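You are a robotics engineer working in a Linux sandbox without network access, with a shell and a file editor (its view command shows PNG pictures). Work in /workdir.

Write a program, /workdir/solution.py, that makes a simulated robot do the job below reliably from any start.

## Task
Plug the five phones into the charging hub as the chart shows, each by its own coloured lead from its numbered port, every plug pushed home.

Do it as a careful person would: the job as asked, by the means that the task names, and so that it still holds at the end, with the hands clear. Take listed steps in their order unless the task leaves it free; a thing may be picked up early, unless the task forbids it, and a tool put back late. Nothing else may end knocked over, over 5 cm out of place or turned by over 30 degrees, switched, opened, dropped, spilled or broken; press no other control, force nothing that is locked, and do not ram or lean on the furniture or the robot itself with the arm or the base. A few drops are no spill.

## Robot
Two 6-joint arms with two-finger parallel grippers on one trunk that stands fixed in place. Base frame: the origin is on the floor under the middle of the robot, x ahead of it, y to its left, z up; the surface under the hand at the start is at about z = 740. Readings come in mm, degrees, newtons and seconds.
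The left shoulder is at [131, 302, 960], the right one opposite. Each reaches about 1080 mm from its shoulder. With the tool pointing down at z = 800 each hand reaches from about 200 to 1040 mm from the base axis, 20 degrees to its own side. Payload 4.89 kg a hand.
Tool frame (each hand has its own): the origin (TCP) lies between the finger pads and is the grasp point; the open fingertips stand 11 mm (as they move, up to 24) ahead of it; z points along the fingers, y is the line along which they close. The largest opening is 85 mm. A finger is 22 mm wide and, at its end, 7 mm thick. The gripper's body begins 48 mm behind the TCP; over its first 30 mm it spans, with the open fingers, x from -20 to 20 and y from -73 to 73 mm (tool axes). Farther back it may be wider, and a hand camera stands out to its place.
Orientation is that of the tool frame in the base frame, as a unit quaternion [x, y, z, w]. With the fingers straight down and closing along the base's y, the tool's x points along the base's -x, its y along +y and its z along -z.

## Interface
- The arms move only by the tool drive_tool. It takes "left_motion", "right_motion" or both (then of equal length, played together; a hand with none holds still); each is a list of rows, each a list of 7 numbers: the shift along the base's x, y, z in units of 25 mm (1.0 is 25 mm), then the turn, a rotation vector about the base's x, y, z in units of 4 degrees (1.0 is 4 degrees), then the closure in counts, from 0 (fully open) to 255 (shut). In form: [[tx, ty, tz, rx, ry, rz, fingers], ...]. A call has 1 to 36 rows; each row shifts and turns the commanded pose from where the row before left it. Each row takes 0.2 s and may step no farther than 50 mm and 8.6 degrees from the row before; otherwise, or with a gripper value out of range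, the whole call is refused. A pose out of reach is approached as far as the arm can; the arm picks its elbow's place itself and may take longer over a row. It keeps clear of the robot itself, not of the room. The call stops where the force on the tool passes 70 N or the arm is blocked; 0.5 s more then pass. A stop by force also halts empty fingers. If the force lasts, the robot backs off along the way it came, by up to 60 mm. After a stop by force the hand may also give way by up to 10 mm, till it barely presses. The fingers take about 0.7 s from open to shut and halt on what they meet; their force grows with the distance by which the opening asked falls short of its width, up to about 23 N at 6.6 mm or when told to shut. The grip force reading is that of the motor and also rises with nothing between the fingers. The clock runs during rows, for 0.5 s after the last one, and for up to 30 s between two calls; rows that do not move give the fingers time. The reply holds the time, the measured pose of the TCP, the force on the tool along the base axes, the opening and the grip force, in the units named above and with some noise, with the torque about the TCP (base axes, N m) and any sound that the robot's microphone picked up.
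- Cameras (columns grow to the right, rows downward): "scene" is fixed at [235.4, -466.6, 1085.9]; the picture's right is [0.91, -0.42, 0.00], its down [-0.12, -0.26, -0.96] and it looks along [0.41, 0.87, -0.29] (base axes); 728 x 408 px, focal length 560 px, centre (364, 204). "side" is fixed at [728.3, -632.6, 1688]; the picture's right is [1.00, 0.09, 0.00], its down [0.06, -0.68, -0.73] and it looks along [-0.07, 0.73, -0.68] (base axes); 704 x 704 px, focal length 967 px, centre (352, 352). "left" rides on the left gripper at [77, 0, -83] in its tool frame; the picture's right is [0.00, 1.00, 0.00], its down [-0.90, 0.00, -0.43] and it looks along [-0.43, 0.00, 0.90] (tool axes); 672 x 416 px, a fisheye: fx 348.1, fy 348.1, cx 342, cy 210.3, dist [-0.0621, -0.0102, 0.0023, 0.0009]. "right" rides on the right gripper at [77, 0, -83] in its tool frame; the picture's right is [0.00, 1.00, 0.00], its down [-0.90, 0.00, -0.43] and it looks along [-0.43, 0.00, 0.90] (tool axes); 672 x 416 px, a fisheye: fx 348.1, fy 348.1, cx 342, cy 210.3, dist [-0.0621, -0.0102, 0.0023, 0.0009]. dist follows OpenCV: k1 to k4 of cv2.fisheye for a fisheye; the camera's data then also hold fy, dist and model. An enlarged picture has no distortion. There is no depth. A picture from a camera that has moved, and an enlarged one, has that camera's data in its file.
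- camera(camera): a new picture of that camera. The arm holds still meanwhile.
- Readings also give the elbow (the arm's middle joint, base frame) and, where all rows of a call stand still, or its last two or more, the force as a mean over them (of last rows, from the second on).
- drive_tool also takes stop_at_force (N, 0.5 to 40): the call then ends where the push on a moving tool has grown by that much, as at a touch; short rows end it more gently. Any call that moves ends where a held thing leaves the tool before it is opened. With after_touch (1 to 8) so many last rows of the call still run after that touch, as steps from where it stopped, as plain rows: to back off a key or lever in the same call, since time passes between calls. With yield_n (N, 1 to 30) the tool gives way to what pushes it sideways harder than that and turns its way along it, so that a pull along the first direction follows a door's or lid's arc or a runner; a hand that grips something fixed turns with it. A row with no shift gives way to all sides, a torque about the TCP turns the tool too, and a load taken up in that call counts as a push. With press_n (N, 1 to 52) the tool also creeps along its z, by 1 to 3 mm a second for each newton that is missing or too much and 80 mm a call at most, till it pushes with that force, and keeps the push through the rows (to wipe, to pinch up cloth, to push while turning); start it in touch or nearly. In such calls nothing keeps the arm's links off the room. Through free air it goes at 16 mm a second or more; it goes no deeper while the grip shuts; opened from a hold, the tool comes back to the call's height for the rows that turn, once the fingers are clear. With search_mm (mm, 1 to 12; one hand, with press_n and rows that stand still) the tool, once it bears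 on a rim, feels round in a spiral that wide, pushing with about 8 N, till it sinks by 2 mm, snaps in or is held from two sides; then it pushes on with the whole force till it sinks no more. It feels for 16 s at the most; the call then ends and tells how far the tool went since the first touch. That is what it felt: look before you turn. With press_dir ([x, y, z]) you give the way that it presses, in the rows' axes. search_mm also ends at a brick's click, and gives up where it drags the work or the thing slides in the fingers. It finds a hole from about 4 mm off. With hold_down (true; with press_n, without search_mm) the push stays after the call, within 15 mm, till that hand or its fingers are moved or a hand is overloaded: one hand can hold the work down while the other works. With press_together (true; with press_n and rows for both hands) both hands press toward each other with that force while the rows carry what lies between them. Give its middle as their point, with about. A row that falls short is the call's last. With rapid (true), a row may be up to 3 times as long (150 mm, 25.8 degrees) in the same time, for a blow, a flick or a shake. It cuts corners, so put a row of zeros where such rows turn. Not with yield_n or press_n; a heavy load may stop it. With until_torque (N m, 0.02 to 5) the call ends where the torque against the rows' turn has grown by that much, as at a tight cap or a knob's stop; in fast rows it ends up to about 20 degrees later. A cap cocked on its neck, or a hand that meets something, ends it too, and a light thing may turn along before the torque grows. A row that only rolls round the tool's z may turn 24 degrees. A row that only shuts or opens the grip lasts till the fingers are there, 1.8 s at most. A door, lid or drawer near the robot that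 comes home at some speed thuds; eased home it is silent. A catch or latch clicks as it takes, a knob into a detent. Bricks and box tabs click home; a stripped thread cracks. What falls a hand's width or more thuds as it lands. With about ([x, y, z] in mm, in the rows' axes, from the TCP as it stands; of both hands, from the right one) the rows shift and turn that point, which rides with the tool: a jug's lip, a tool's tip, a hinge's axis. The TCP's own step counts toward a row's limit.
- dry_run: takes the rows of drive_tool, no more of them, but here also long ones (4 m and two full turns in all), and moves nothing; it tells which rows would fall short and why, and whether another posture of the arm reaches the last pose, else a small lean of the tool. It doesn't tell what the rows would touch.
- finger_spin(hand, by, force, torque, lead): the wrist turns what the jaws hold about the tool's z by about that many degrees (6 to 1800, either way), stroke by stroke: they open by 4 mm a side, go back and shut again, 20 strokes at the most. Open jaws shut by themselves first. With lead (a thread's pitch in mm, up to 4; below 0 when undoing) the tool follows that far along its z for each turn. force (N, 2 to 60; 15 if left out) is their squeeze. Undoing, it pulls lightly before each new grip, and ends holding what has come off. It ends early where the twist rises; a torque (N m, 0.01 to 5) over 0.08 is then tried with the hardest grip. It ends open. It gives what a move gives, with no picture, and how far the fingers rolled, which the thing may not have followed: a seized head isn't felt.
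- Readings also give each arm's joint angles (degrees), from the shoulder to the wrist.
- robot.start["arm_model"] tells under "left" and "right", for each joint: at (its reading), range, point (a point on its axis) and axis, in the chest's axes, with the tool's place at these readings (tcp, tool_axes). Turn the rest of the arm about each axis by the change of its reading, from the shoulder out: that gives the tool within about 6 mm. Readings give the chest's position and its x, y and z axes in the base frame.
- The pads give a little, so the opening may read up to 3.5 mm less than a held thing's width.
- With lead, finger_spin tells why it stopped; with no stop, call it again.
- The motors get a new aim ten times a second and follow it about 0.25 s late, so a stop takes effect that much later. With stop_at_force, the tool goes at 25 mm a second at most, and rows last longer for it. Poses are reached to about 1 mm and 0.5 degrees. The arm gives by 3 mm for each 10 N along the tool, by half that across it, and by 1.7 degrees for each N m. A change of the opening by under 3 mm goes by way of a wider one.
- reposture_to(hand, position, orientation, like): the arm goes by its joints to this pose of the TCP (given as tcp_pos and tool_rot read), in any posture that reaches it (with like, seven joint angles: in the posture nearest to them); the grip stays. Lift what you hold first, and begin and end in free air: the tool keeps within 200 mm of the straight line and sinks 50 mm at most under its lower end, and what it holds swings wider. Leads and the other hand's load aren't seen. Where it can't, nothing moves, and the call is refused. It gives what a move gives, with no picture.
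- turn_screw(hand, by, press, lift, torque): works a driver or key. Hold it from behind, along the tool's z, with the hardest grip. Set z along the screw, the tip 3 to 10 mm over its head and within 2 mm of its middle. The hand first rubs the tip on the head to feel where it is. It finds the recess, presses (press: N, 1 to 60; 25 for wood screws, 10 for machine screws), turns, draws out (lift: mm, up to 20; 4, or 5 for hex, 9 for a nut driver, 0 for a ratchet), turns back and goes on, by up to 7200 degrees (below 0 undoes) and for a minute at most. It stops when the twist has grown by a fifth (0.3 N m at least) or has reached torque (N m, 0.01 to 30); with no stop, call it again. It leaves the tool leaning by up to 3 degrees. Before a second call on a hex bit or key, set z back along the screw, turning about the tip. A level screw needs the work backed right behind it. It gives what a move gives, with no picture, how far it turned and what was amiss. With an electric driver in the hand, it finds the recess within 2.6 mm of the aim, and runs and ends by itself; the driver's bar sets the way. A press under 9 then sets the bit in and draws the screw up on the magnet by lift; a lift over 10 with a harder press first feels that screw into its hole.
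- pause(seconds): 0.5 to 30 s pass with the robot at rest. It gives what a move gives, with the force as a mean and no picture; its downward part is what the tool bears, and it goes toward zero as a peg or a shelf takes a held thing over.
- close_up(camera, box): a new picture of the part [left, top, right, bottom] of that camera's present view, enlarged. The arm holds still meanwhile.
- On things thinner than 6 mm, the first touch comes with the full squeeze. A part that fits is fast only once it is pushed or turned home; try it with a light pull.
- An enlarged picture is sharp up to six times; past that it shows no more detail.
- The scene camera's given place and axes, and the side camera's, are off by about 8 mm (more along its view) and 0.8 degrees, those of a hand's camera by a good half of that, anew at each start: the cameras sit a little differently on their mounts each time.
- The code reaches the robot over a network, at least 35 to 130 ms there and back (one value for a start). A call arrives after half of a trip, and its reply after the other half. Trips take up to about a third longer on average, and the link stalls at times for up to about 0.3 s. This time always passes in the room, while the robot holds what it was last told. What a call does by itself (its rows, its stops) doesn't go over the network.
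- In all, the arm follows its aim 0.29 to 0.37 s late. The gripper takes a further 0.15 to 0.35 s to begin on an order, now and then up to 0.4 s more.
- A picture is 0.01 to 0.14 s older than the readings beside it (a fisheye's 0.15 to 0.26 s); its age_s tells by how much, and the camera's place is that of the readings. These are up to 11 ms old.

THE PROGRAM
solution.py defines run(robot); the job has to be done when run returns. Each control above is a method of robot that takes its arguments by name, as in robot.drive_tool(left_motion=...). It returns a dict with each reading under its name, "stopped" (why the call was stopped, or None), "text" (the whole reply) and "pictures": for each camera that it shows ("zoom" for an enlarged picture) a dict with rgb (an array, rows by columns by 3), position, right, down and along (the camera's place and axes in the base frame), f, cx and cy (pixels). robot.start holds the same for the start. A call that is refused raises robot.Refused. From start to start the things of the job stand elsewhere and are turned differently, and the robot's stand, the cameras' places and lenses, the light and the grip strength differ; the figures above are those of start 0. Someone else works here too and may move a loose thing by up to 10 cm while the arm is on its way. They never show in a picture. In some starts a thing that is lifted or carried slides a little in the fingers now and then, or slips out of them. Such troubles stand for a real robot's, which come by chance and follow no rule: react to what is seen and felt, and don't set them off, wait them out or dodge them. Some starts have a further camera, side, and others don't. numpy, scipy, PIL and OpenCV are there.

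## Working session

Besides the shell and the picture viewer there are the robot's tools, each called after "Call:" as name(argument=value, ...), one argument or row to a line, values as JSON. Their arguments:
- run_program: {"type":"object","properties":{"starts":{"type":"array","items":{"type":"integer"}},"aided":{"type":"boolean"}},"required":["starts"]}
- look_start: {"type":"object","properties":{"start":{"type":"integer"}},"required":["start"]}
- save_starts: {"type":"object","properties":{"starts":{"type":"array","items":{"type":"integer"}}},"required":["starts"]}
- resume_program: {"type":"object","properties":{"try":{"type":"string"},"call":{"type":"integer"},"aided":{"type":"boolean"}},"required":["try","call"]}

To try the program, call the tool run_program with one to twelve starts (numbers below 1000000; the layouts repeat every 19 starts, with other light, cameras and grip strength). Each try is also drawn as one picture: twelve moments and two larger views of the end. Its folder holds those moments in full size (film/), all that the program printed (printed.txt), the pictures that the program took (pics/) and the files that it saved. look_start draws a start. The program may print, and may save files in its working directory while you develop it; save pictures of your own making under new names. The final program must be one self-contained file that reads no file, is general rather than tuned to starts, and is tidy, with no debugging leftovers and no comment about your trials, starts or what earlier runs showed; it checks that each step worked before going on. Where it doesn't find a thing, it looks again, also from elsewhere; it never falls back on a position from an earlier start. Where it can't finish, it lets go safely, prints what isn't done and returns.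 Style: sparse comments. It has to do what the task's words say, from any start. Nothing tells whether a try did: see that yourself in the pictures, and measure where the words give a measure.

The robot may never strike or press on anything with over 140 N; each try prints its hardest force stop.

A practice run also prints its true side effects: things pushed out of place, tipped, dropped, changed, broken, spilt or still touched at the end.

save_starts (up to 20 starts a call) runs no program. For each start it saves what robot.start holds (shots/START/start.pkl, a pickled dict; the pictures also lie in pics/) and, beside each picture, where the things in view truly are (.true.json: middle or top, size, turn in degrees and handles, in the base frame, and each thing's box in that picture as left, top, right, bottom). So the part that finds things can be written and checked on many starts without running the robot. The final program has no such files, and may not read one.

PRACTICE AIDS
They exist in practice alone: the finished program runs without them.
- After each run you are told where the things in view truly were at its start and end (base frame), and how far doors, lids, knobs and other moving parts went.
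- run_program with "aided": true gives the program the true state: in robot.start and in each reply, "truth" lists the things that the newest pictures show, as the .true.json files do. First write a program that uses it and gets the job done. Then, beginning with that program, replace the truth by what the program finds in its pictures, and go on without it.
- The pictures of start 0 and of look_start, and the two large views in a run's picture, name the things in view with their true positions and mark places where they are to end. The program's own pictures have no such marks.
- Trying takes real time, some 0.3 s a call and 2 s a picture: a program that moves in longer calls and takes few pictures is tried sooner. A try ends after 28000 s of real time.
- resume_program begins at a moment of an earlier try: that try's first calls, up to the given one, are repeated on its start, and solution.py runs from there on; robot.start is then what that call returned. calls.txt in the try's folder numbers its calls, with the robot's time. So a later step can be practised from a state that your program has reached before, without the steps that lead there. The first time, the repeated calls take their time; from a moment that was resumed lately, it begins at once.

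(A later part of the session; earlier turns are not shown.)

View /workdir/v/a.png

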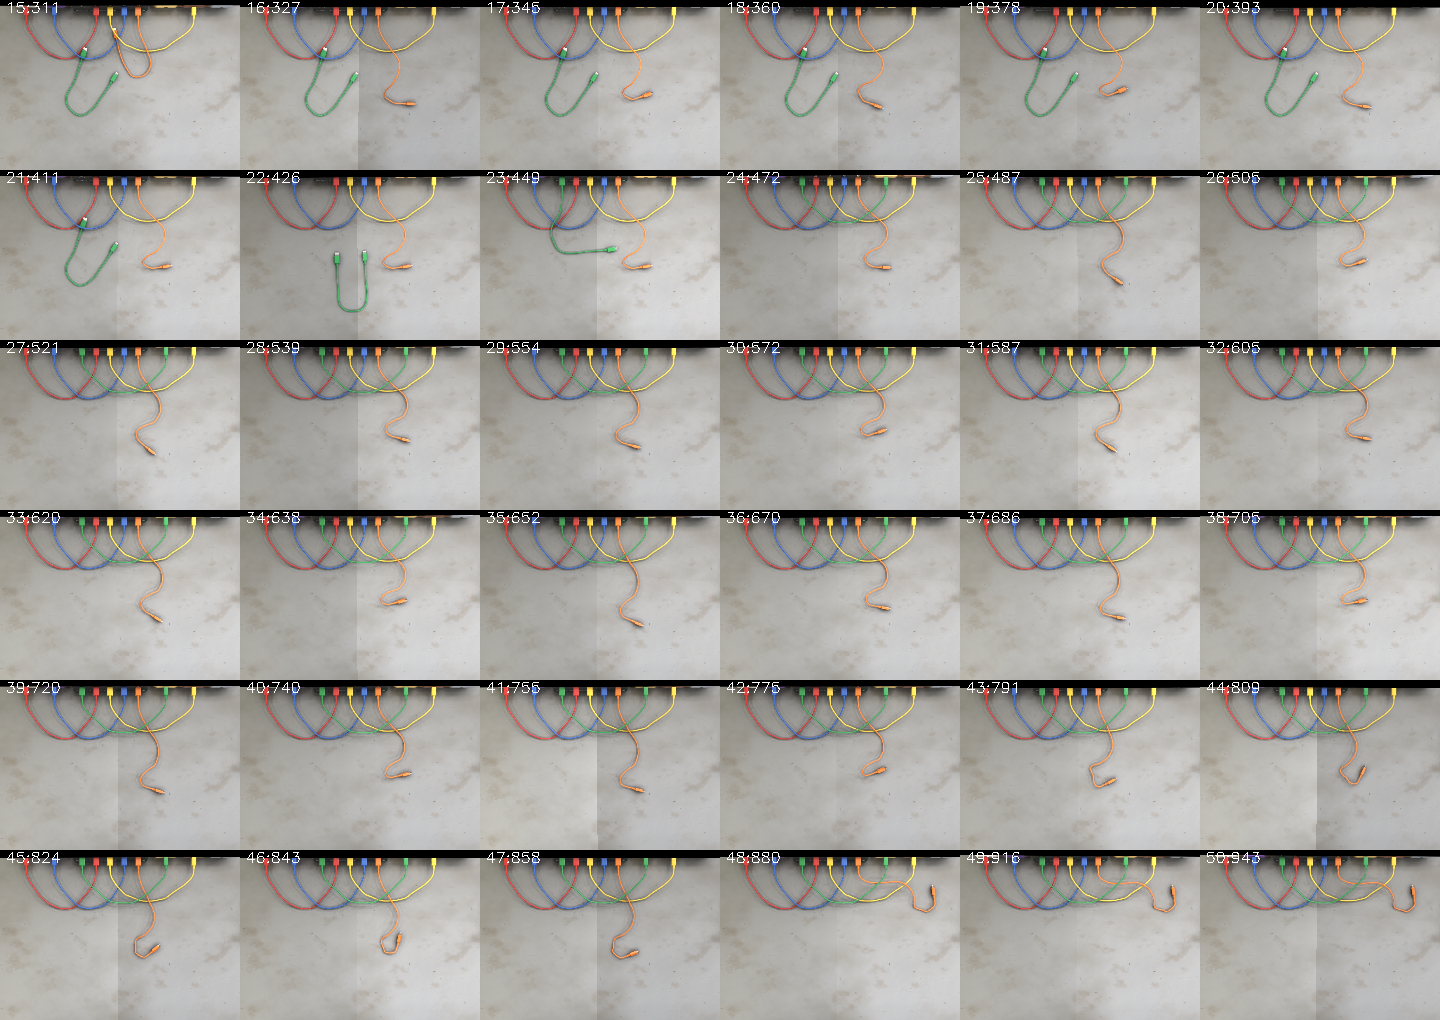

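```bash
cd /workdir && cat build.sh && wc -l src/*.py && cat src/1_head.py src/2_station.py
```

```text
cat src/1_head.py src/2_station.py src/3_plugs.py src/4_job.py dev_tail.py > solution.py; python3 -m pyflakes solution.py 2>/dev/null; python3 -c "import solution"
  294 src/1_head.py
  150 src/2_station.py
  306 src/3_plugs.py
  612 src/4_job.py
 1362 total
"""Plug five phones into the charging hub as its chart shows.

Once the hub is found, all places are in its frame: the origin is on the table under the
middle port, x points into the hub, y to the left and z up (mm, degrees).
"""
import math
from collections import Counter
from dataclasses import dataclass, replace
from functools import cached_property
from itertools import product

import cv2
import numpy as np
from scipy.ndimage import map_coordinates
from scipy.optimize import least_squares, linear_sum_assignment
from scipy.spatial.transform import Rotation

X, Y, Z = np.eye(3)
POINTING_DOWN = np.diag([-1., 1., -1.])
ROUGH_TABLE = 740.
REACH = (285., 900.)
EASY_YAW = 135.
MAX_SKEW = 30.
FINGER_LENGTH = 24.
FINGER_HALF = 11.
FINGER_THICKNESS = 7.

PORT_HEIGHT = 36.
PORT_PITCH = 40.
SLOT_PITCH = 80.
HUB_HEIGHT = 53.
PHONE_TOP = 42.
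CARRY_HEIGHT = 58.
STAND_OFF = 9.
PUSH = 15.
TUG = 3.5
MAX_STEPS = 60
MAX_SETBACKS = 16

CABLE = 3.6
CABLE_LENGTH = 340.
BODY_HALF = 12.
BOOT_END = 23.
TRACE_STEP = 8.
HUES = {'red': (-20, 10), 'orange': (10, 35), 'yellow': (35, 75), 'green': (100, 170), 'blue': (200, 240)}
LABEL = {colour: k + 1 for k, colour in enumerate(HUES)}


@dataclass(frozen=True)
class Kind:
    name: str
    width: float
    height: float
    shell: float
    socket: tuple


WIDE = Kind('wide', 16., 8., 9., (13.1, 5.5))
NARROW = Kind('narrow', 12.4, 7.2, 6.5, (9.3, 3.5))


class GiveUp(Exception):
    pass


def vec(*values):
    return np.array(values, float)


def norm(v):
    return np.linalg.norm(v, axis=-1)


def wrap(angle):
    return (angle + 180) % 360 - 180


def turned(angles):
    """Axes (ahead, left, up) for a heading, a nose-up pitch and a roll."""
    yaw, pitch, roll = angles
    return Rotation.from_euler('ZYX', [yaw, -pitch, roll], degrees=True).as_matrix()


def angles_of(axes):
    return Rotation.from_matrix(axes).as_euler('ZYX', degrees=True) * [1, -1, 1]


def heading(yaw):
    return vec(math.cos(math.radians(yaw)), math.sin(math.radians(yaw)), 0)


def lattice(corner, column_step, row_step, columns, rows):
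    return corner + np.arange(columns)[None, :, None] * column_step + np.arange(rows)[:, None, None] * row_step


def lookup(image, uv, method=cv2.INTER_LINEAR):
    uv = uv.astype(np.float32)
    return cv2.remap(image, uv[..., 0], uv[..., 1], method)


def box_image(width, height, step, columns, rows):
    x = np.abs(np.arange(columns) - (columns - 1) / 2)
    y = np.abs(np.arange(rows) - (rows - 1) / 2)
    return np.outer(np.clip(height / 2 / step - y + .5, 0, 1), np.clip(width / 2 / step - x + .5, 0, 1))


def hue_labels(rgb, glare):
    h, s, v = cv2.split(cv2.cvtColor(rgb / 255, cv2.COLOR_RGB2HSV))
    h = (h + 60) % 360 - 60
    h[glare & (h > 25)] -= 9  # overexposed orange leans toward yellow
    labels = np.zeros(h.shape, np.uint8)
    for colour, (low, high) in HUES.items():
        labels[(h >= low) & (h < high) & (s > .3) & (s * v > .05)] = LABEL[colour]
    return cv2.medianBlur(labels, 3)


class View:
    """One picture with its camera, corrected by the hand's calibration."""

    def __init__(self, picture, hand):
        self.rgb = picture['rgb'].astype(np.float32) * hand.balance
        self.glare = picture['rgb'][..., 0] > 243
        self.f, self.centre = picture['f'], vec(picture['cx'], picture['cy'])
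        self.dist = picture.get('dist')
        axes = np.array([picture['right'], picture['down'], picture['along']], float).T
        self.given_axes = hand.frame.T @ Rotation.from_matrix(axes).as_matrix()
        self.given_place = (picture['position'] - hand.origin) @ hand.frame
        self.station = hand.station
        self.remount(hand.mount)

    def remount(self, mount):
        self.place = self.given_place + self.given_axes @ mount[:3]
        self.axes = self.given_axes @ Rotation.from_rotvec(mount[3:], degrees=True).as_matrix()

    def project(self, points):
        q = (points - self.place) @ self.axes
        if self.dist is None:
            return q[..., :2] / np.maximum(q[..., 2:], 1e-3) * self.f + self.centre
        return fisheye(q, self.dist) * self.f + self.centre

    def ray(self, uv):
        xy = (uv - self.centre) / self.f
        return np.concatenate([xy, np.ones_like(xy[..., :1])], -1) @ self.axes.T

    def at_height(self, uv, z):
        ray = self.ray(uv)
        return self.place + ray * ((z - self.place[2]) / np.minimum(ray[..., 2:], -1e-3))

    def sees(self, points, margin=0):
        uv = self.project(points)
        return np.all((uv >= margin) & (uv <= vec(*self.rgb.shape[1::-1]) - 1 - margin), -1)

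    def sample(self, points):
        return lookup(self.rgb, self.project(points))

    def label_at(self, points):
        return lookup(self.labels, self.project(points), cv2.INTER_NEAREST)

    def unmasked(self):
        self.station = (0, 0)
        return self

    @cached_property
    def labels(self):
        """The lead colour at each pixel; 0 on the table, the hub and the racks."""
        labels = hue_labels(cv2.GaussianBlur(self.rgb, (0, 0), .7), self.glare)
        v, u = np.nonzero(labels)
        for z in (0, PHONE_TOP):
            x, y, _ = self.at_height(np.stack([u, v], -1), z).T
            hidden = (x > 2 - 3 * (z > 0)) & (y > self.station[0]) & (y < self.station[1])
            labels[v[hidden], u[hidden]] = 0
        return labels


def fisheye(q, dist):
    r = np.hypot(q[..., 0], q[..., 1]) + 1e-9
    t = np.minimum(np.arctan2(r, q[..., 2]), 1.6)
    return q[..., :2] * (t * np.polyval([*dist[::-1], 1], t * t) / r)[..., None]


class Hand:
    """One arm with its camera. Axes and angles are those of turned(), fingers down at zero."""

    def __init__(self, robot, side):
        self.robot, self.side = robot, side
        self.origin, self.frame = ROUGH_TABLE * Z, np.eye(3)
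        self.mount, self.balance = np.zeros(6), np.ones(3, np.float32)
        self.station = (0, 0)
        self.closure = 0
        self.heard = ''
        self.take(robot.start)
        self.aim, self.angles = self.p.copy(), angles_of(self.axes)
        self.lens = robot.start['pictures'][side]
        view = View(self.lens, self)
        self.eye, self.eye_axes = (view.place - self.p) @ self.axes, self.axes.T @ view.axes
        model = robot.start['arm_model'][side]
        self.foot = np.add(model['point'][0], robot.start['chest position'])
        self.crank = np.subtract(model['tcp'], model['point'][0]) @ model['axis'][1]

    def take(self, reply):
        self.reply = reply
        self.p = (reply[self.side + '_tcp_pos'] - self.origin) @ self.frame
        self.axes = self.frame.T @ Rotation.from_quat(reply[self.side + '_tool_rot']).as_matrix() @ POINTING_DOWN
        self.force = np.array(reply[self.side + '_wrist_force']) @ self.frame
        self.width = reply[self.side + '_width']
        self.heard += ' '.join(line for line in reply['text'].splitlines() if line.startswith('heard'))

    def shift_frame(self, origin, yaw):
        axes = turned((yaw, 0, 0))
        self.aim, self.angles = (self.aim - origin) @ axes, self.angles - [yaw, 0, 0]
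        self.origin, self.frame = self.origin + self.frame @ origin, self.frame @ axes
        self.take(self.reply)

    def reachable(self, p):
        out = (p - (self.foot - self.origin) @ self.frame) * [1, 1, 0]
        distance = norm(out)[..., None]
        return p + out * (np.clip(distance, *REACH) / distance - 1)

    def nearest_yaw(self, p, yaw):
        """The heading nearest to this one that the wrist can turn to at a place."""
        x, y, _ = p - (self.foot - self.origin) @ self.frame
        middle = math.degrees(math.atan2(y, x) - math.asin(self.crank / max(math.hypot(x, y), REACH[0])))
        return np.clip(np.clip(yaw, middle - 170, middle + 170), -175, 175)

    def drive(self, rows, **options):
        for k in range(0, len(rows), 36):
            self.take(self.robot.drive_tool(**{self.side + '_motion': rows[k:k + 36]}, **options))
            if self.reply['stopped']:
                return False
        return True

    def move(self, *poses, step=45., rest=0, **options):
        """Go through (place, angles) poses; None keeps the angles. False if the move was cut short."""
        rows = []
        for p, angles in poses:
            start = np.r_[self.aim, self.angles]
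            goal = np.r_[p, self.angles if angles is None else angles]
            count = max(1, math.ceil(1.5 * max(norm((goal - start)[:3]) / step, norm((goal - start)[3:]) / 7.5)))
            for t in np.arange(1, count + 1) / count:
                pose = start + (goal - start) * t * t * (3 - 2 * t)
                turn = Rotation.from_matrix(turned(pose[3:]) @ turned(self.angles).T).as_rotvec(degrees=True)
                rows.append([*(self.frame @ (pose[:3] - self.aim) / 25), *(self.frame @ turn / 4), self.closure])
                self.aim, self.angles = pose[:3], pose[3:]
        done = self.drive(rows + [[0] * 6 + [self.closure]] * rest, **options)
        if not done or norm(self.p - self.aim) > 9:
            self.aim, self.angles = self.p.copy(), angles_of(self.axes)
            return False
        return True

    def settle(self, goal, tolerance, tries=6):
        """Correct the aim till the measured place is within the tolerance of each axis."""
        for _ in range(tries):
            if np.all(np.abs(goal - self.p) <= tolerance):
                return
            self.move((self.aim + .6 * (goal - self.p), None))

    def open_to(self, width):
        self.closure = int(np.clip(round((85.2 - width) * 3), 0, 255))
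        self.drive([[0] * 6 + [self.closure]])

    def travel(self, p, angles, level=95., rest=0):
        """Go to a pose with the fingertips above everything on the table."""
        p = self.reachable(p)
        level += FINGER_LENGTH
        poses = [(p, angles)]
        if norm((p - self.aim)[:2]) > 8 or norm(self.angles - angles) > 8:
            if p[2] < level:
                poses.insert(0, (vec(*p[:2], level), angles))
            if self.aim[2] < level - 1:
                poses.insert(0, (vec(*self.aim[:2], level), None))
        return self.move(*poses, rest=rest)

    def place_eye(self, place, angles, level=60.):
        self.travel(place - turned(angles) @ self.eye, angles, level, rest=2)

    def face(self, target, angles, distance):
        self.place_eye(target - distance * turned(angles) @ self.eye_axes[:, 2], angles)

    def enlarge(self, box):
        reply = self.robot.close_up(camera=self.side, box=[int(round(b)) for b in box])
        return View(reply['pictures']['zoom'], self)

    def look_at(self, target, radius):
        """An enlarged picture of what lies within the radius of the target."""
        lens = self.lens
        q = ((target - self.p) @ self.axes - self.eye) @ self.eye_axes - self.mount[:3]
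        rows, columns = lens['rgb'].shape[:2]
        half = np.clip(lens['f'] * math.atan(radius / norm(q)), 50, rows / 2)
        middle = fisheye(q, lens['dist']) * lens['f'] + [lens['cx'], lens['cy']]
        middle = np.clip(middle, half, [columns - half, rows - half])
        return self.enlarge([*(middle - half), *(middle + half)])

    def look_wide(self):
        return View(self.robot.camera(camera=self.side)['pictures'][self.side], self)


def find_hub(view):
    """The hub's number tiles in a wide picture: match, place of the middle port, heading."""
    step, size = 2., 131
    template = np.zeros((size, size))
    for k in range(-2, 3):
        tile = box_image(28, 28, step, size, size) - .45 * box_image(12, 18, step, size, size)
        template += np.roll(tile, int(k * PORT_PITCH / step), 1)
    template = cv2.GaussianBlur(template[53:78, 11:120].astype(np.float32), (0, 0), 1)
    best = (0, None, 0)
    for yaw in range(-30, 31, 2):
        axes = turned((yaw, 0, 0))
        corner = vec(*view.place[:2], HUB_HEIGHT) + axes @ vec(0, -600, 0)
        points = lattice(corner, step * axes[:, 1], step * axes[:, 0], 600, 330)
        image = view.sample(points).min(2)
        contrast = cv2.matchTemplate(image, template, cv2.TM_CCOEFF) / (template.var() * template.size)
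        match = cv2.matchTemplate(image, template, cv2.TM_CCOEFF_NORMED) * np.clip(contrast / 70, 0, 1)
        row, column = np.unravel_index(match.argmax(), match.shape)
        if match[row, column] > best[0]:
            best = (match[row, column], (points[row + 12, column + 54] - 17 * axes[:, 0]) * [1, 1, 0], yaw)
    return best


def find_socket(view, guess, kind, reach, side=Y):
    """The light rim of a socket near a guess in the front plane: its middle and how well it matches."""
    step = .1
    width, height = kind.socket
    size = int((width + 3) / step) | 1, int((height + 3) / step) | 1
    outer, inner, core = (box_image(width + d, height + d, step, *size) for d in (1.4, 0, -1.8))
    template = (outer - inner) / (outer - inner).sum() - (inner - core) / (inner - core).sum()
    n = int(reach / step)
    corner = guess - step * (side * (size[0] // 2 + n) + Z * (size[1] // 2 + n))
    points = lattice(corner, step * side, step * Z, size[0] + 2 * n, size[1] + 2 * n)
    image = np.log(view.sample(points).min(2) + 20)
    match = cv2.GaussianBlur(cv2.matchTemplate(image, template.astype(np.float32), cv2.TM_CCORR), (0, 0), 1)
    row, column = np.add(np.unravel_index(match[1:-1, 1:-1].argmax(), (2 * n - 1, 2 * n - 1)), 1)
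    place = guess + step * (side * (column - n + peak(*match[row, column - 1:column + 2]))
                            + Z * (row - n + peak(*match[row - 1:row + 2, column])))
    patch = image[row:row + size[1], column:column + size[0]]
    y, x = np.abs(np.indices(patch.shape) - (vec(*patch.shape)[:, None, None] - 1) / 2) * step
    rim, hole = outer - inner > .5, inner - core > .5
    ends, lower, left = x - width / 2 > y - height / 2, *(np.indices(patch.shape) < vec(*patch.shape)[:, None, None] / 2)
    contrast = min(np.median(patch[rim & part]) - np.median(patch[hole & part])
                   for part in (ends & left, ends & ~left, ~ends & lower, ~ends & ~lower))
    return place, contrast if view.sees(place, 15) else 0


def peak(before, top, after):
    return np.clip((after - before) / (2 * (2 * top - before - after) + 1e-9), -1, 1)


def hub_ports(pose):
    return pose[:3] + np.arange(2, -3, -1)[:, None] * PORT_PITCH * heading(pose[3] + 90)


def find_ports(view, pose, reach):
    """The hub's ports at about this pose, or a little nearer or farther: their indices and their pixels."""
    for scale in (1, 1.03, .97, 1.06, .94, 1.09, .91):
        ports = hub_ports(np.r_[view.place + scale * (pose[:3] - view.place), pose[3]])
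        found = [find_socket(view, port, WIDE, reach, heading(pose[3] + 90)) for port in ports]
        index = [k for k, (_, contrast) in enumerate(found) if contrast > .12]
        if len(index) >= 4:
            return index, view.project(np.array([found[k][0] for k in index]))
    return None


def calibrate(hand):
    """Find the hub's ports from several sides; that also tells how the camera sits on the hand."""
    guess = vec(0, 0, PORT_HEIGHT, 0, *hand.mount)
    spread = vec(10, 10, 10, 3, 6, 6, 6, .6, .6, .6)
    state, seen = guess, []

    def errors(x):
        out = [(x - guess) / spread]
        for view, index, uv in seen:
            view.remount(x[4:])
            ports = hub_ports(x)[index]
            out.append(((view.project(ports) - uv) * norm(ports - view.place)[:, None] / view.f).ravel() / .2)
        return np.concatenate(out)

    looks = [(0, 35, 290), (0, 52, 235), (32, 40, 235), (20, 12, 235), (0, 0, 225), (-20, 12, 235), (-32, 40, 235)]
    for yaw, pitch, distance in looks:
        hand.face(state[:3], (yaw, pitch, 0), distance)
        view = hand.look_at(state[:3], 108)
        ports = find_ports(view, state, 9 if len(seen) > 2 else 18)
        if ports:
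            seen.append((view, *ports))
            fit = least_squares(errors, state, loss='soft_l1', f_scale=2)
            state, hand.mount = fit.x, fit.x[4:]
    if len(seen) < 5 or np.median(np.abs(fit.fun[10:])) > 2:
        hand.mount = guess[4:]
        return False
    hand.shift_frame(state[:3] - PORT_HEIGHT * Z, state[3])
    return True


def find_phones(hand, angles):
    """The socket and the colour of each phone in the racks beside the hub."""
    phones = []
    for sign in (1, -1):
        middle = vec(0, sign * 3 * SLOT_PITCH, PORT_HEIGHT)
        hand.face(middle, angles, 270)
        view = hand.look_at(middle, 118)
        for slot in (2, 3, 4):
            place, contrast = find_socket(view, vec(0, sign * slot * SLOT_PITCH, PORT_HEIGHT), NARROW, 9)
            if contrast > .12:
                place = view.at_height(view.project(place), PORT_HEIGHT)
                front = lattice(place + vec(0, -22, -2), Y, Z, 45, 5)[:, np.abs(np.arange(-22, 23)) > 8]
                phones.append((place, np.median(view.sample(front), (0, 1))))
    return phones


def read_chart(view):
    """The chart's table, from port 1 down: the lead's colour and the phone's colour patch."""
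    up = vec(math.sin(math.radians(15)), 0, math.cos(math.radians(15)))
    sheet = lattice(vec(180, 300, 70) + 330 * up, -Y, -up, 600, 400)
    image, labels = view.sample(sheet), view.label_at(sheet)
    choices = []
    for colour in HUES:
        mask = cv2.morphologyEx(np.uint8(labels == LABEL[colour]), cv2.MORPH_OPEN, np.ones((7, 13)))
        _, _, stats, middles = cv2.connectedComponentsWithStats(mask)
        choices.append([m for (_, _, w, h, area), m in zip(stats[1:], middles[1:])
                        if 1.4 < w / h < 3.5 and 150 < area < 800])
    best = (2.5, None, None)
    for patches in map(np.array, product(*choices)):
        order = np.argsort(patches[:, 1])
        slope, first = np.polyfit(np.arange(5), patches[order], 1)
        error = norm(first + np.arange(5)[:, None] * slope - patches[order]).max()
        if error < best[0] and 15 < slope[1] < 36 and abs(slope[0]) < 8:
            best = (error, order, patches[order])
    _, order, patches = best
    if order is None:
        return None
    pitch = (patches[-1, 1] - patches[0, 1]) / 4
    paper = np.percentile(image[int(patches[0, 1]):int(patches[-1, 1]), int(patches[0, 0]):][:, :int(6 * pitch)], 70, (0, 1))
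    spots = patches + [6.05 * pitch, 0]
    colours = [np.median(cv2.getRectSubPix(image, (7, 7), tuple(spot)), (0, 1)) for spot in spots]
    return [(list(HUES)[k], colour / paper * paper.mean()) for k, colour in zip(order, colours)]


def match_colours(wanted, seen):
    """For each wanted colour the index of the one seen that is most like it."""
    def features(colours):
        logs = np.log(np.array(colours) + 8)
        brightness = logs.mean(1, keepdims=True)
        tint = logs - brightness
        return np.hstack([tint - tint.mean(0), .7 * (brightness - brightness.mean())])
    cost = norm(features(wanted)[:, None] - features(seen)[None]) ** 2
    return linear_sum_assignment(cost)[1]
```

```bash
cd /workdir && cat src/3_plugs.py
```

```text
@dataclass
class Plug:
    colour: str
    kind: Kind
    place: np.ndarray
    axes: np.ndarray
    score: float = 0.
    gripped: bool = False
    seated: bool = False

    def moved(self, shift, turn):
        return replace(self, place=self.place + self.axes @ shift, axes=self.axes @ turn)

    def relative_to(self, hand):
        return replace(self, place=(self.place - hand.p) @ hand.axes, axes=hand.axes.T @ self.axes)

    def carried_by(self, hand):
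        return replace(self, place=hand.p + hand.axes @ self.place, axes=hand.axes @ self.axes)

    def world(self, points):
        return self.place + points @ self.axes.T

    @property
    def yaw(self):
        return math.degrees(math.atan2(self.axes[1, 0], self.axes[0, 0]))

    @property
    def tip(self):
        return self.world((BODY_HALF + self.kind.shell) * X)


def plug_solids(kind):
    """Corner points of a plug's rounded body and of the cone behind it."""
    radius = 1.8
    octant = np.array([(i, j, 4 - i - j) for i in range(5) for j in range(5 - i)], float)
    corner = vec(BODY_HALF, kind.width / 2, kind.height / 2) - radius + radius * octant / norm(octant)[:, None]
    body = np.vstack([corner * signs for signs in product((1, -1), repeat=3)])
    ring = np.array([heading(a)[[2, 0, 1]] for a in range(0, 360, 20)])
    return body, np.vstack([3.2 * ring - BODY_HALF * X, 2.3 * ring - BOOT_END * X])


SOLIDS = {kind: plug_solids(kind) for kind in (WIDE, NARROW)}


def outline(view, plug):
    """Points of the plug's own frame that lie on its outline in the view, and their outward normals there."""
    scale = view.f / norm(plug.place - view.place)
    parts = []
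    for solid in SOLIDS[plug.kind]:
        uv = view.project(plug.world(solid)).astype(np.float32)
        hull = cv2.convexHull(uv, returnPoints=False).ravel()
        hull = np.r_[hull, hull[0]]
        edges = np.diff(uv[hull], axis=0)
        normals = edges[:, ::-1] * [1, -1] / (norm(edges)[:, None] + 1e-9)
        ends = np.r_[0, np.cumsum(norm(edges))]
        along = np.arange(0, ends[-1], .7 * scale)
        points = np.stack([np.interp(along, ends, column) for column in solid[hull].T], -1)
        parts.append((points, normals[np.searchsorted(ends, along, 'right') - 1], uv[hull[:-1]], normals))
    kept = []
    for (points, normals, _, _), (_, _, corners, sides) in (parts, parts[::-1]):
        outside = ((view.project(plug.world(points))[:, None] - corners) * sides).sum(-1).max(1) > .6 * scale
        keep = outside & (points[:, 0] > 1 - BOOT_END)
        if plug.gripped:  # the pads mirror the colour of its sides
            keep &= (points[:, 0] < 1.5 - BODY_HALF) | (np.abs(points[:, 1]) < plug.kind.width / 2 - 2.2)
        if plug.seated:  # and so does the face around the socket
            keep &= points[:, 0] < BODY_HALF - 4
        kept.append((points[keep], normals[keep]))
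    return (np.vstack(part) for part in zip(*kept))


def find_edges(view, plug, reach):
    """Where the plug's colour ends near its outline: points, normals, pixels, and how many points were in view."""
    points, normals = outline(view, plug)
    uv = view.project(plug.world(points))
    scale = view.f / norm(plug.place - view.place)
    n = int(reach * scale) + 2
    beyond = int(.8 * scale) + 1
    steps = np.arange(-n, n + beyond + 1)
    labels = lookup(view.labels, uv[:, None] + steps[:, None] * normals[:, None], cv2.INTER_NEAREST)
    own = labels == LABEL[plug.colour]
    other = (labels > 0) & ~own
    ends = own[:, :2 * n] & ~own[:, 1:2 * n + 1] & (labels[:, beyond + 1:] == 0)
    nearest = np.where(ends, np.abs(steps[:2 * n] + .5), np.inf).argmin(1)
    found = ends.any(1)
    hidden = ~found & other[:, n:n + beyond + 1].any(1)
    points, normals = points[found], normals[found]
    uv = uv[found] + (steps[nearest[found], None] + .5) * normals
    if len(uv):
        hue = np.radians(np.mean(HUES[plug.colour]) - vec(0, 120, 240))
        across = np.linspace(-1, 1, 13) * max(2.5, .3 * scale)
        chroma = lookup(view.rgb, uv[:, None] + across[:, None] * normals[:, None]) @ np.cos(hue)
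        level = (chroma - chroma[:, -1:]) / np.maximum(chroma[:, :1] - chroma[:, -1:], 1)
        uv = uv + (2 * np.clip(level, 0, 1).mean(1, keepdims=True) - 1) * across[-1] * normals
    return points, normals, uv, len(found) - .7 * hidden.sum()


def fit_plug(views, plug, spread=(9, 9, 9, 40, 30, 30), reaches=(5, 4, 3, 2, 1.4, 1, .7)):
    """Fit the plug's outline to the views; spread is how far (mm, degrees; its own axes) it may lie from the guess."""
    def posed(x):
        return plug.moved(x[:3], Rotation.from_rotvec(x[3:], degrees=True).as_matrix())

    def errors(x):
        at = posed(x)
        return np.concatenate([((view.project(at.world(points)) - uv) * normals).sum(1)
                               * norm(at.place - view.place) / view.f for view, points, normals, uv, _ in edges])

    x, prior = np.zeros(6), (.5 / np.array(spread)) ** 2
    for reach in reaches:
        edges = [(view, *find_edges(view, posed(x), reach)) for view in views]
        for _ in range(2):
            error = errors(x)
            slopes = np.stack([(errors(x + d) - error) * 100 for d in np.eye(6) / 100], 1)
            weighted = slopes.T / (1 + (error / (reach / 4)) ** 2)
            x = x - np.linalg.solve(weighted @ slopes + np.diag(prior), weighted @ error + prior * x)
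    fitted = posed(x)
    blur = max(.3, 1.8 * norm(fitted.place - views[0].place) / views[0].f)
    fitted.score = np.exp(-(errors(x) / blur) ** 2).sum() / max(1, sum(edge[-1] for edge in edges))
    return fitted


class Map:
    """The lead colours on a patch of the table, one cell a millimetre."""

    def __init__(self, views, low, size):
        self.corner = vec(*low[:2])
        points = lattice(vec(*self.corner, 4), X, Y, *size)
        self.labels = np.max([view.label_at(points) for view in views], 0)
        self.lines = {}

    def at(self, image, points):
        cells = (points[..., :2] - self.corner).reshape(-1, 2)
        return map_coordinates(image, cells.T[::-1], order=1).reshape(points.shape[:-1])

    def own(self, colour):
        return np.float32(self.labels == LABEL[colour])

    def others(self, colour):
        mask = np.uint8((self.labels > 0) & (self.labels != LABEL[colour]))
        mask = cv2.morphologyEx(mask, cv2.MORPH_OPEN, np.ones((2, 2)))
        hidden = [np.int32(line - self.corner + .5) for other, line in self.lines.items() if other != colour]
        return np.float32(cv2.polylines(mask, hidden, False, 1, 2))

    def room(self, colour, points):
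        """The distance from each point to the nearest other lead."""
        distances = cv2.distanceTransform(np.uint8(1 - self.others(colour)), cv2.DIST_L2, 3)
        return np.minimum(self.at(distances, points), 99)


def spot_plugs(table, colour):
    """Plug-shaped patches of a colour as rough plugs, the likeliest first."""
    own = table.own(colour)
    maybe = np.maximum(own, .55 * table.others(colour))
    body = np.array(list(product(range(-10, 11, 2), range(-4, 5, 2))))
    boot = np.array(list(product(range(-24, -13, 2), (-1, 0, 1))))
    ring = np.array([*product((15, 17, 19), range(-6, 7, 2)), *product(range(-10, 11, 4), (-12, 12)),
                     *product((-19, -17, -15), (-7, -5.5, 5.5, 7))])
    shifts = np.array(list(product(range(-8, 9, 2), repeat=2)))
    turns = np.array([turned((yaw, 0, 0)) for yaw in range(-180, 180, 10)])
    blurred = cv2.GaussianBlur(own, (0, 0), 4)
    found = []
    while blurred.max() > .45 and len(found) < 8:
        cell = cv2.minMaxLoc(blurred)[3]
        cv2.circle(blurred, cell, 13, 0, -1)

        def cover(image, points):
            uv = cell + shifts[:, None, None] + np.einsum('aij,pj->api', turns[:, :2, :2], points)
            return lookup(image, uv.reshape(-1, len(points), 2)).mean(1)

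        score = cover(maybe, body) * (.6 + .4 * cover(maybe, boot)) - 1.2 * cover(own, ring)
        shift, turn = divmod(score.argmax(), len(turns))
        found.append(Plug(colour, WIDE, vec(*(table.corner + cell + shifts[shift]), 4), turns[turn], score.max()))
    plugs = []
    for plug in sorted(found, key=lambda p: -p.score):
        if plug.score > .5 and all(norm(plug.place - other.place) > 19 for other in plugs):
            plugs.append(plug)
    return plugs


def breadth(table, plug):
    strip = plug.world(lattice(vec(-8, -11, 0), X, Y, 17, 23))
    return np.percentile(table.at(table.own(plug.colour), strip).sum(0), 65)


def trace_cable(table, plug):
    """Follow a lead from this plug to its other one: points along it, and how well they lie on it."""
    worth = np.maximum(np.minimum(1, 1.4 * cv2.GaussianBlur(table.own(plug.colour), (0, 0), 1.5)),
                       .4 * table.others(plug.colour))
    turns = np.radians(np.arange(-54, 55, 9))
    yaws = np.radians(plug.yaw + vec(180, 0))
    paths, scores, bends = np.tile(plug.place[:2], (2, 1, 1)), np.zeros(2), np.zeros(2)
    for _ in range(round((CABLE_LENGTH + 2 * BOOT_END) / TRACE_STEP)):
        parent = np.repeat(np.arange(len(paths)), len(turns))
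        yaws = (yaws[:, None] + turns).ravel()
        step = TRACE_STEP * np.c_[np.cos(yaws), np.sin(yaws)]
        ends = paths[parent, -1] + step
        again = (norm(paths[parent, :-1] - ends[:, None]) < .6 * TRACE_STEP).any(1)
        gain = (table.at(worth, ends) + table.at(worth, ends - step / 2)) / 2 - .6 * again
        scores = (scores[:, None] - .5 * turns ** 2).ravel() + gain
        bends = (bends[:, None] + turns ** 2).ravel()
        order = np.argsort(-scores)
        first = np.unique(np.round(np.c_[ends / 2.5, 2 * yaws][order]), axis=0, return_index=True)[1]
        keep = order[np.sort(first)[:250]]
        paths = np.hstack([paths[parent[keep]], ends[keep, None]])
        yaws, scores, bends = yaws[keep], scores[keep], bends[keep]
    best = np.argmax(scores - 2 * bends)  # at a crossing the smoother way is the true one
    return paths[best], scores[best] / paths.shape[1]


def locate_plug(views, rough, kinds):
    """The full pose of a plug near a rough one, from several close views."""
    def sketch(z):
        place = views[0].at_height(views[0].project(rough.place), z)
        patch = lattice(place - vec(8, 8, 0), X, Y, 17, 17)
        own = [view.label_at(patch) == LABEL[rough.colour] for view in views]
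        return np.min(own, 0).mean() - z / 400, place

    table = Map(views[:1], rough.place - 70, (140, 140))
    near = [p for p in spot_plugs(table, rough.colour) if norm(p.place - rough.place) < 30]
    if not near:
        return None
    rough = min(near, key=lambda p: norm(p.place - rough.place))
    place = max(map(sketch, range(4, 44, 4)), key=lambda s: s[0])[1]
    best = None
    for flip, roll in ((0, 0), (0, 90), (0, 40), (0, -40), (180, 0), (180, 90)):
        for kind in kinds:
            plug = fit_plug(views, Plug(rough.colour, kind, place, rough.axes @ turned((flip, 0, roll))))
            if best is None or plug.score > best.score:
                best = plug
        if best.score > .8:
            break
    if best.axes[2, 2] < 0:
        best.axes = best.axes * [1, -1, -1]
    return best if best.score > .45 else None


def lead_points(views, middle, radius=75):
    """Points on the leads near a place, from several close views: x, y, height of the top, label."""
    steps = np.arange(-radius, radius, 1.5)
    heights = np.arange(-4, 50, 1.5)
    cells = np.stack(np.meshgrid(middle[0] + steps, middle[1] + steps, indexing='ij'), -1).reshape(-1, 2)
    points = np.c_[cells, np.zeros(len(cells))][:, None] + heights[:, None] * Z
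    labels, depths, seen = [], [], []
    for view in views:
        uv = view.project(points)
        depth = cv2.distanceTransform(view.labels, cv2.DIST_L2, 3) * norm(middle - view.place) / view.f
        labels.append(lookup(view.labels, uv, cv2.INTER_NEAREST))
        depths.append(lookup(depth, uv))
        seen.append(view.sees(points))
    labels, seen = np.array(labels), np.array(seen)
    depth = np.where(seen, depths, 9).min(0)
    found = []
    for label in LABEL.values():
        votes = (labels == label).sum(0)
        weight = ((votes >= 2) & (depth > .9)) * np.minimum(depth, 4) ** 2 * np.where(votes == len(views), 1, .15)
        filled = weight.sum(1) > 1.2
        weight = weight[filled]
        half = np.clip(depth[filled][np.arange(len(weight)), weight.argmax(1)], CABLE / 2, 4)
        z = np.maximum(weight @ heights / weight.sum(1), half)
        found.append(np.c_[cells[filled], z + half, np.full(len(z), label)])
    return np.vstack(found)


@dataclass
class Grip:
    place: np.ndarray
    angles: tuple
    opening: float


def finger_floor(points, firm, place, yaw, opening):
    """How low open fingers can come at a place, and how many hanging cable points they would brush."""
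    x, y = np.abs((points[:, :2] - place[:2]) @ turned((yaw, 0, 0))[:2, :2]).T
    out = y - opening / 2
    underside = np.select([out < 9, out < 19, out < 31, out < 48], [0, 9, 33, 48], 999)
    beside = x < FINGER_HALF + 1.5
    brushed = beside & ~firm & (out > 4) & (points[:, 2] > 11)
    top = points[:, 2] - underside
    top = np.where(brushed, np.minimum(top, CABLE * (out < 9)), top)
    return top[beside].max(initial=0), np.sum(brushed & (points[:, 2] > underside))


def plan_grip(plug, yaw, points, fixed):
    """The best way to take a plug at this heading from among the things around it, if there is one."""
    _, pitch, roll = angles_of(plug.axes)
    skew = abs(wrap(plug.yaw - yaw))
    if skew > MAX_SKEW:
        return None
    x, y = ((points[:, :2] - plug.place[:2]) @ turned((plug.yaw, 0, 0))[:2, :2]).T
    cos, sin = np.abs(heading(roll)[:2])
    across, tall = plug.kind.width * cos + plug.kind.height * sin, plug.kind.width * sin + plug.kind.height * cos
    itself = (points[:, 3] == LABEL[plug.colour]) & (np.abs(x) < 30) & (np.abs(y) < np.where(x > -16, across / 2 + 4, 6))
    across += 2 * BODY_HALF * heading(skew)[1]
    around = np.vstack([points[~itself, :3], fixed])
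    firm = np.arange(len(around)) >= np.sum(~itself)
    grips = []
    for shift, gap in product((-3, -5, -7), (5, 3.5, 2.3)):
        place = plug.world(shift * X)
        floor, brushed = finger_floor(around, firm, place, yaw, across + 2 * gap)
        floor = max(min(floor, CABLE + .2) if floor < CABLE + 1.2 else floor, place[2] - tall / 2 - 3)
        depth = place[2] + tall / 2 - floor
        if depth >= 2.8:
            cost = -.15 * shift + .5 * max(0, 7 - depth) - .25 * gap + min(2, brushed / 15)
            grips.append((cost, Grip(vec(*place[:2], floor), (yaw, np.clip(pitch, -8, 12), 0), across + 2 * gap)))
    return min(grips, key=lambda grip: grip[0], default=(0, None))[1]
```

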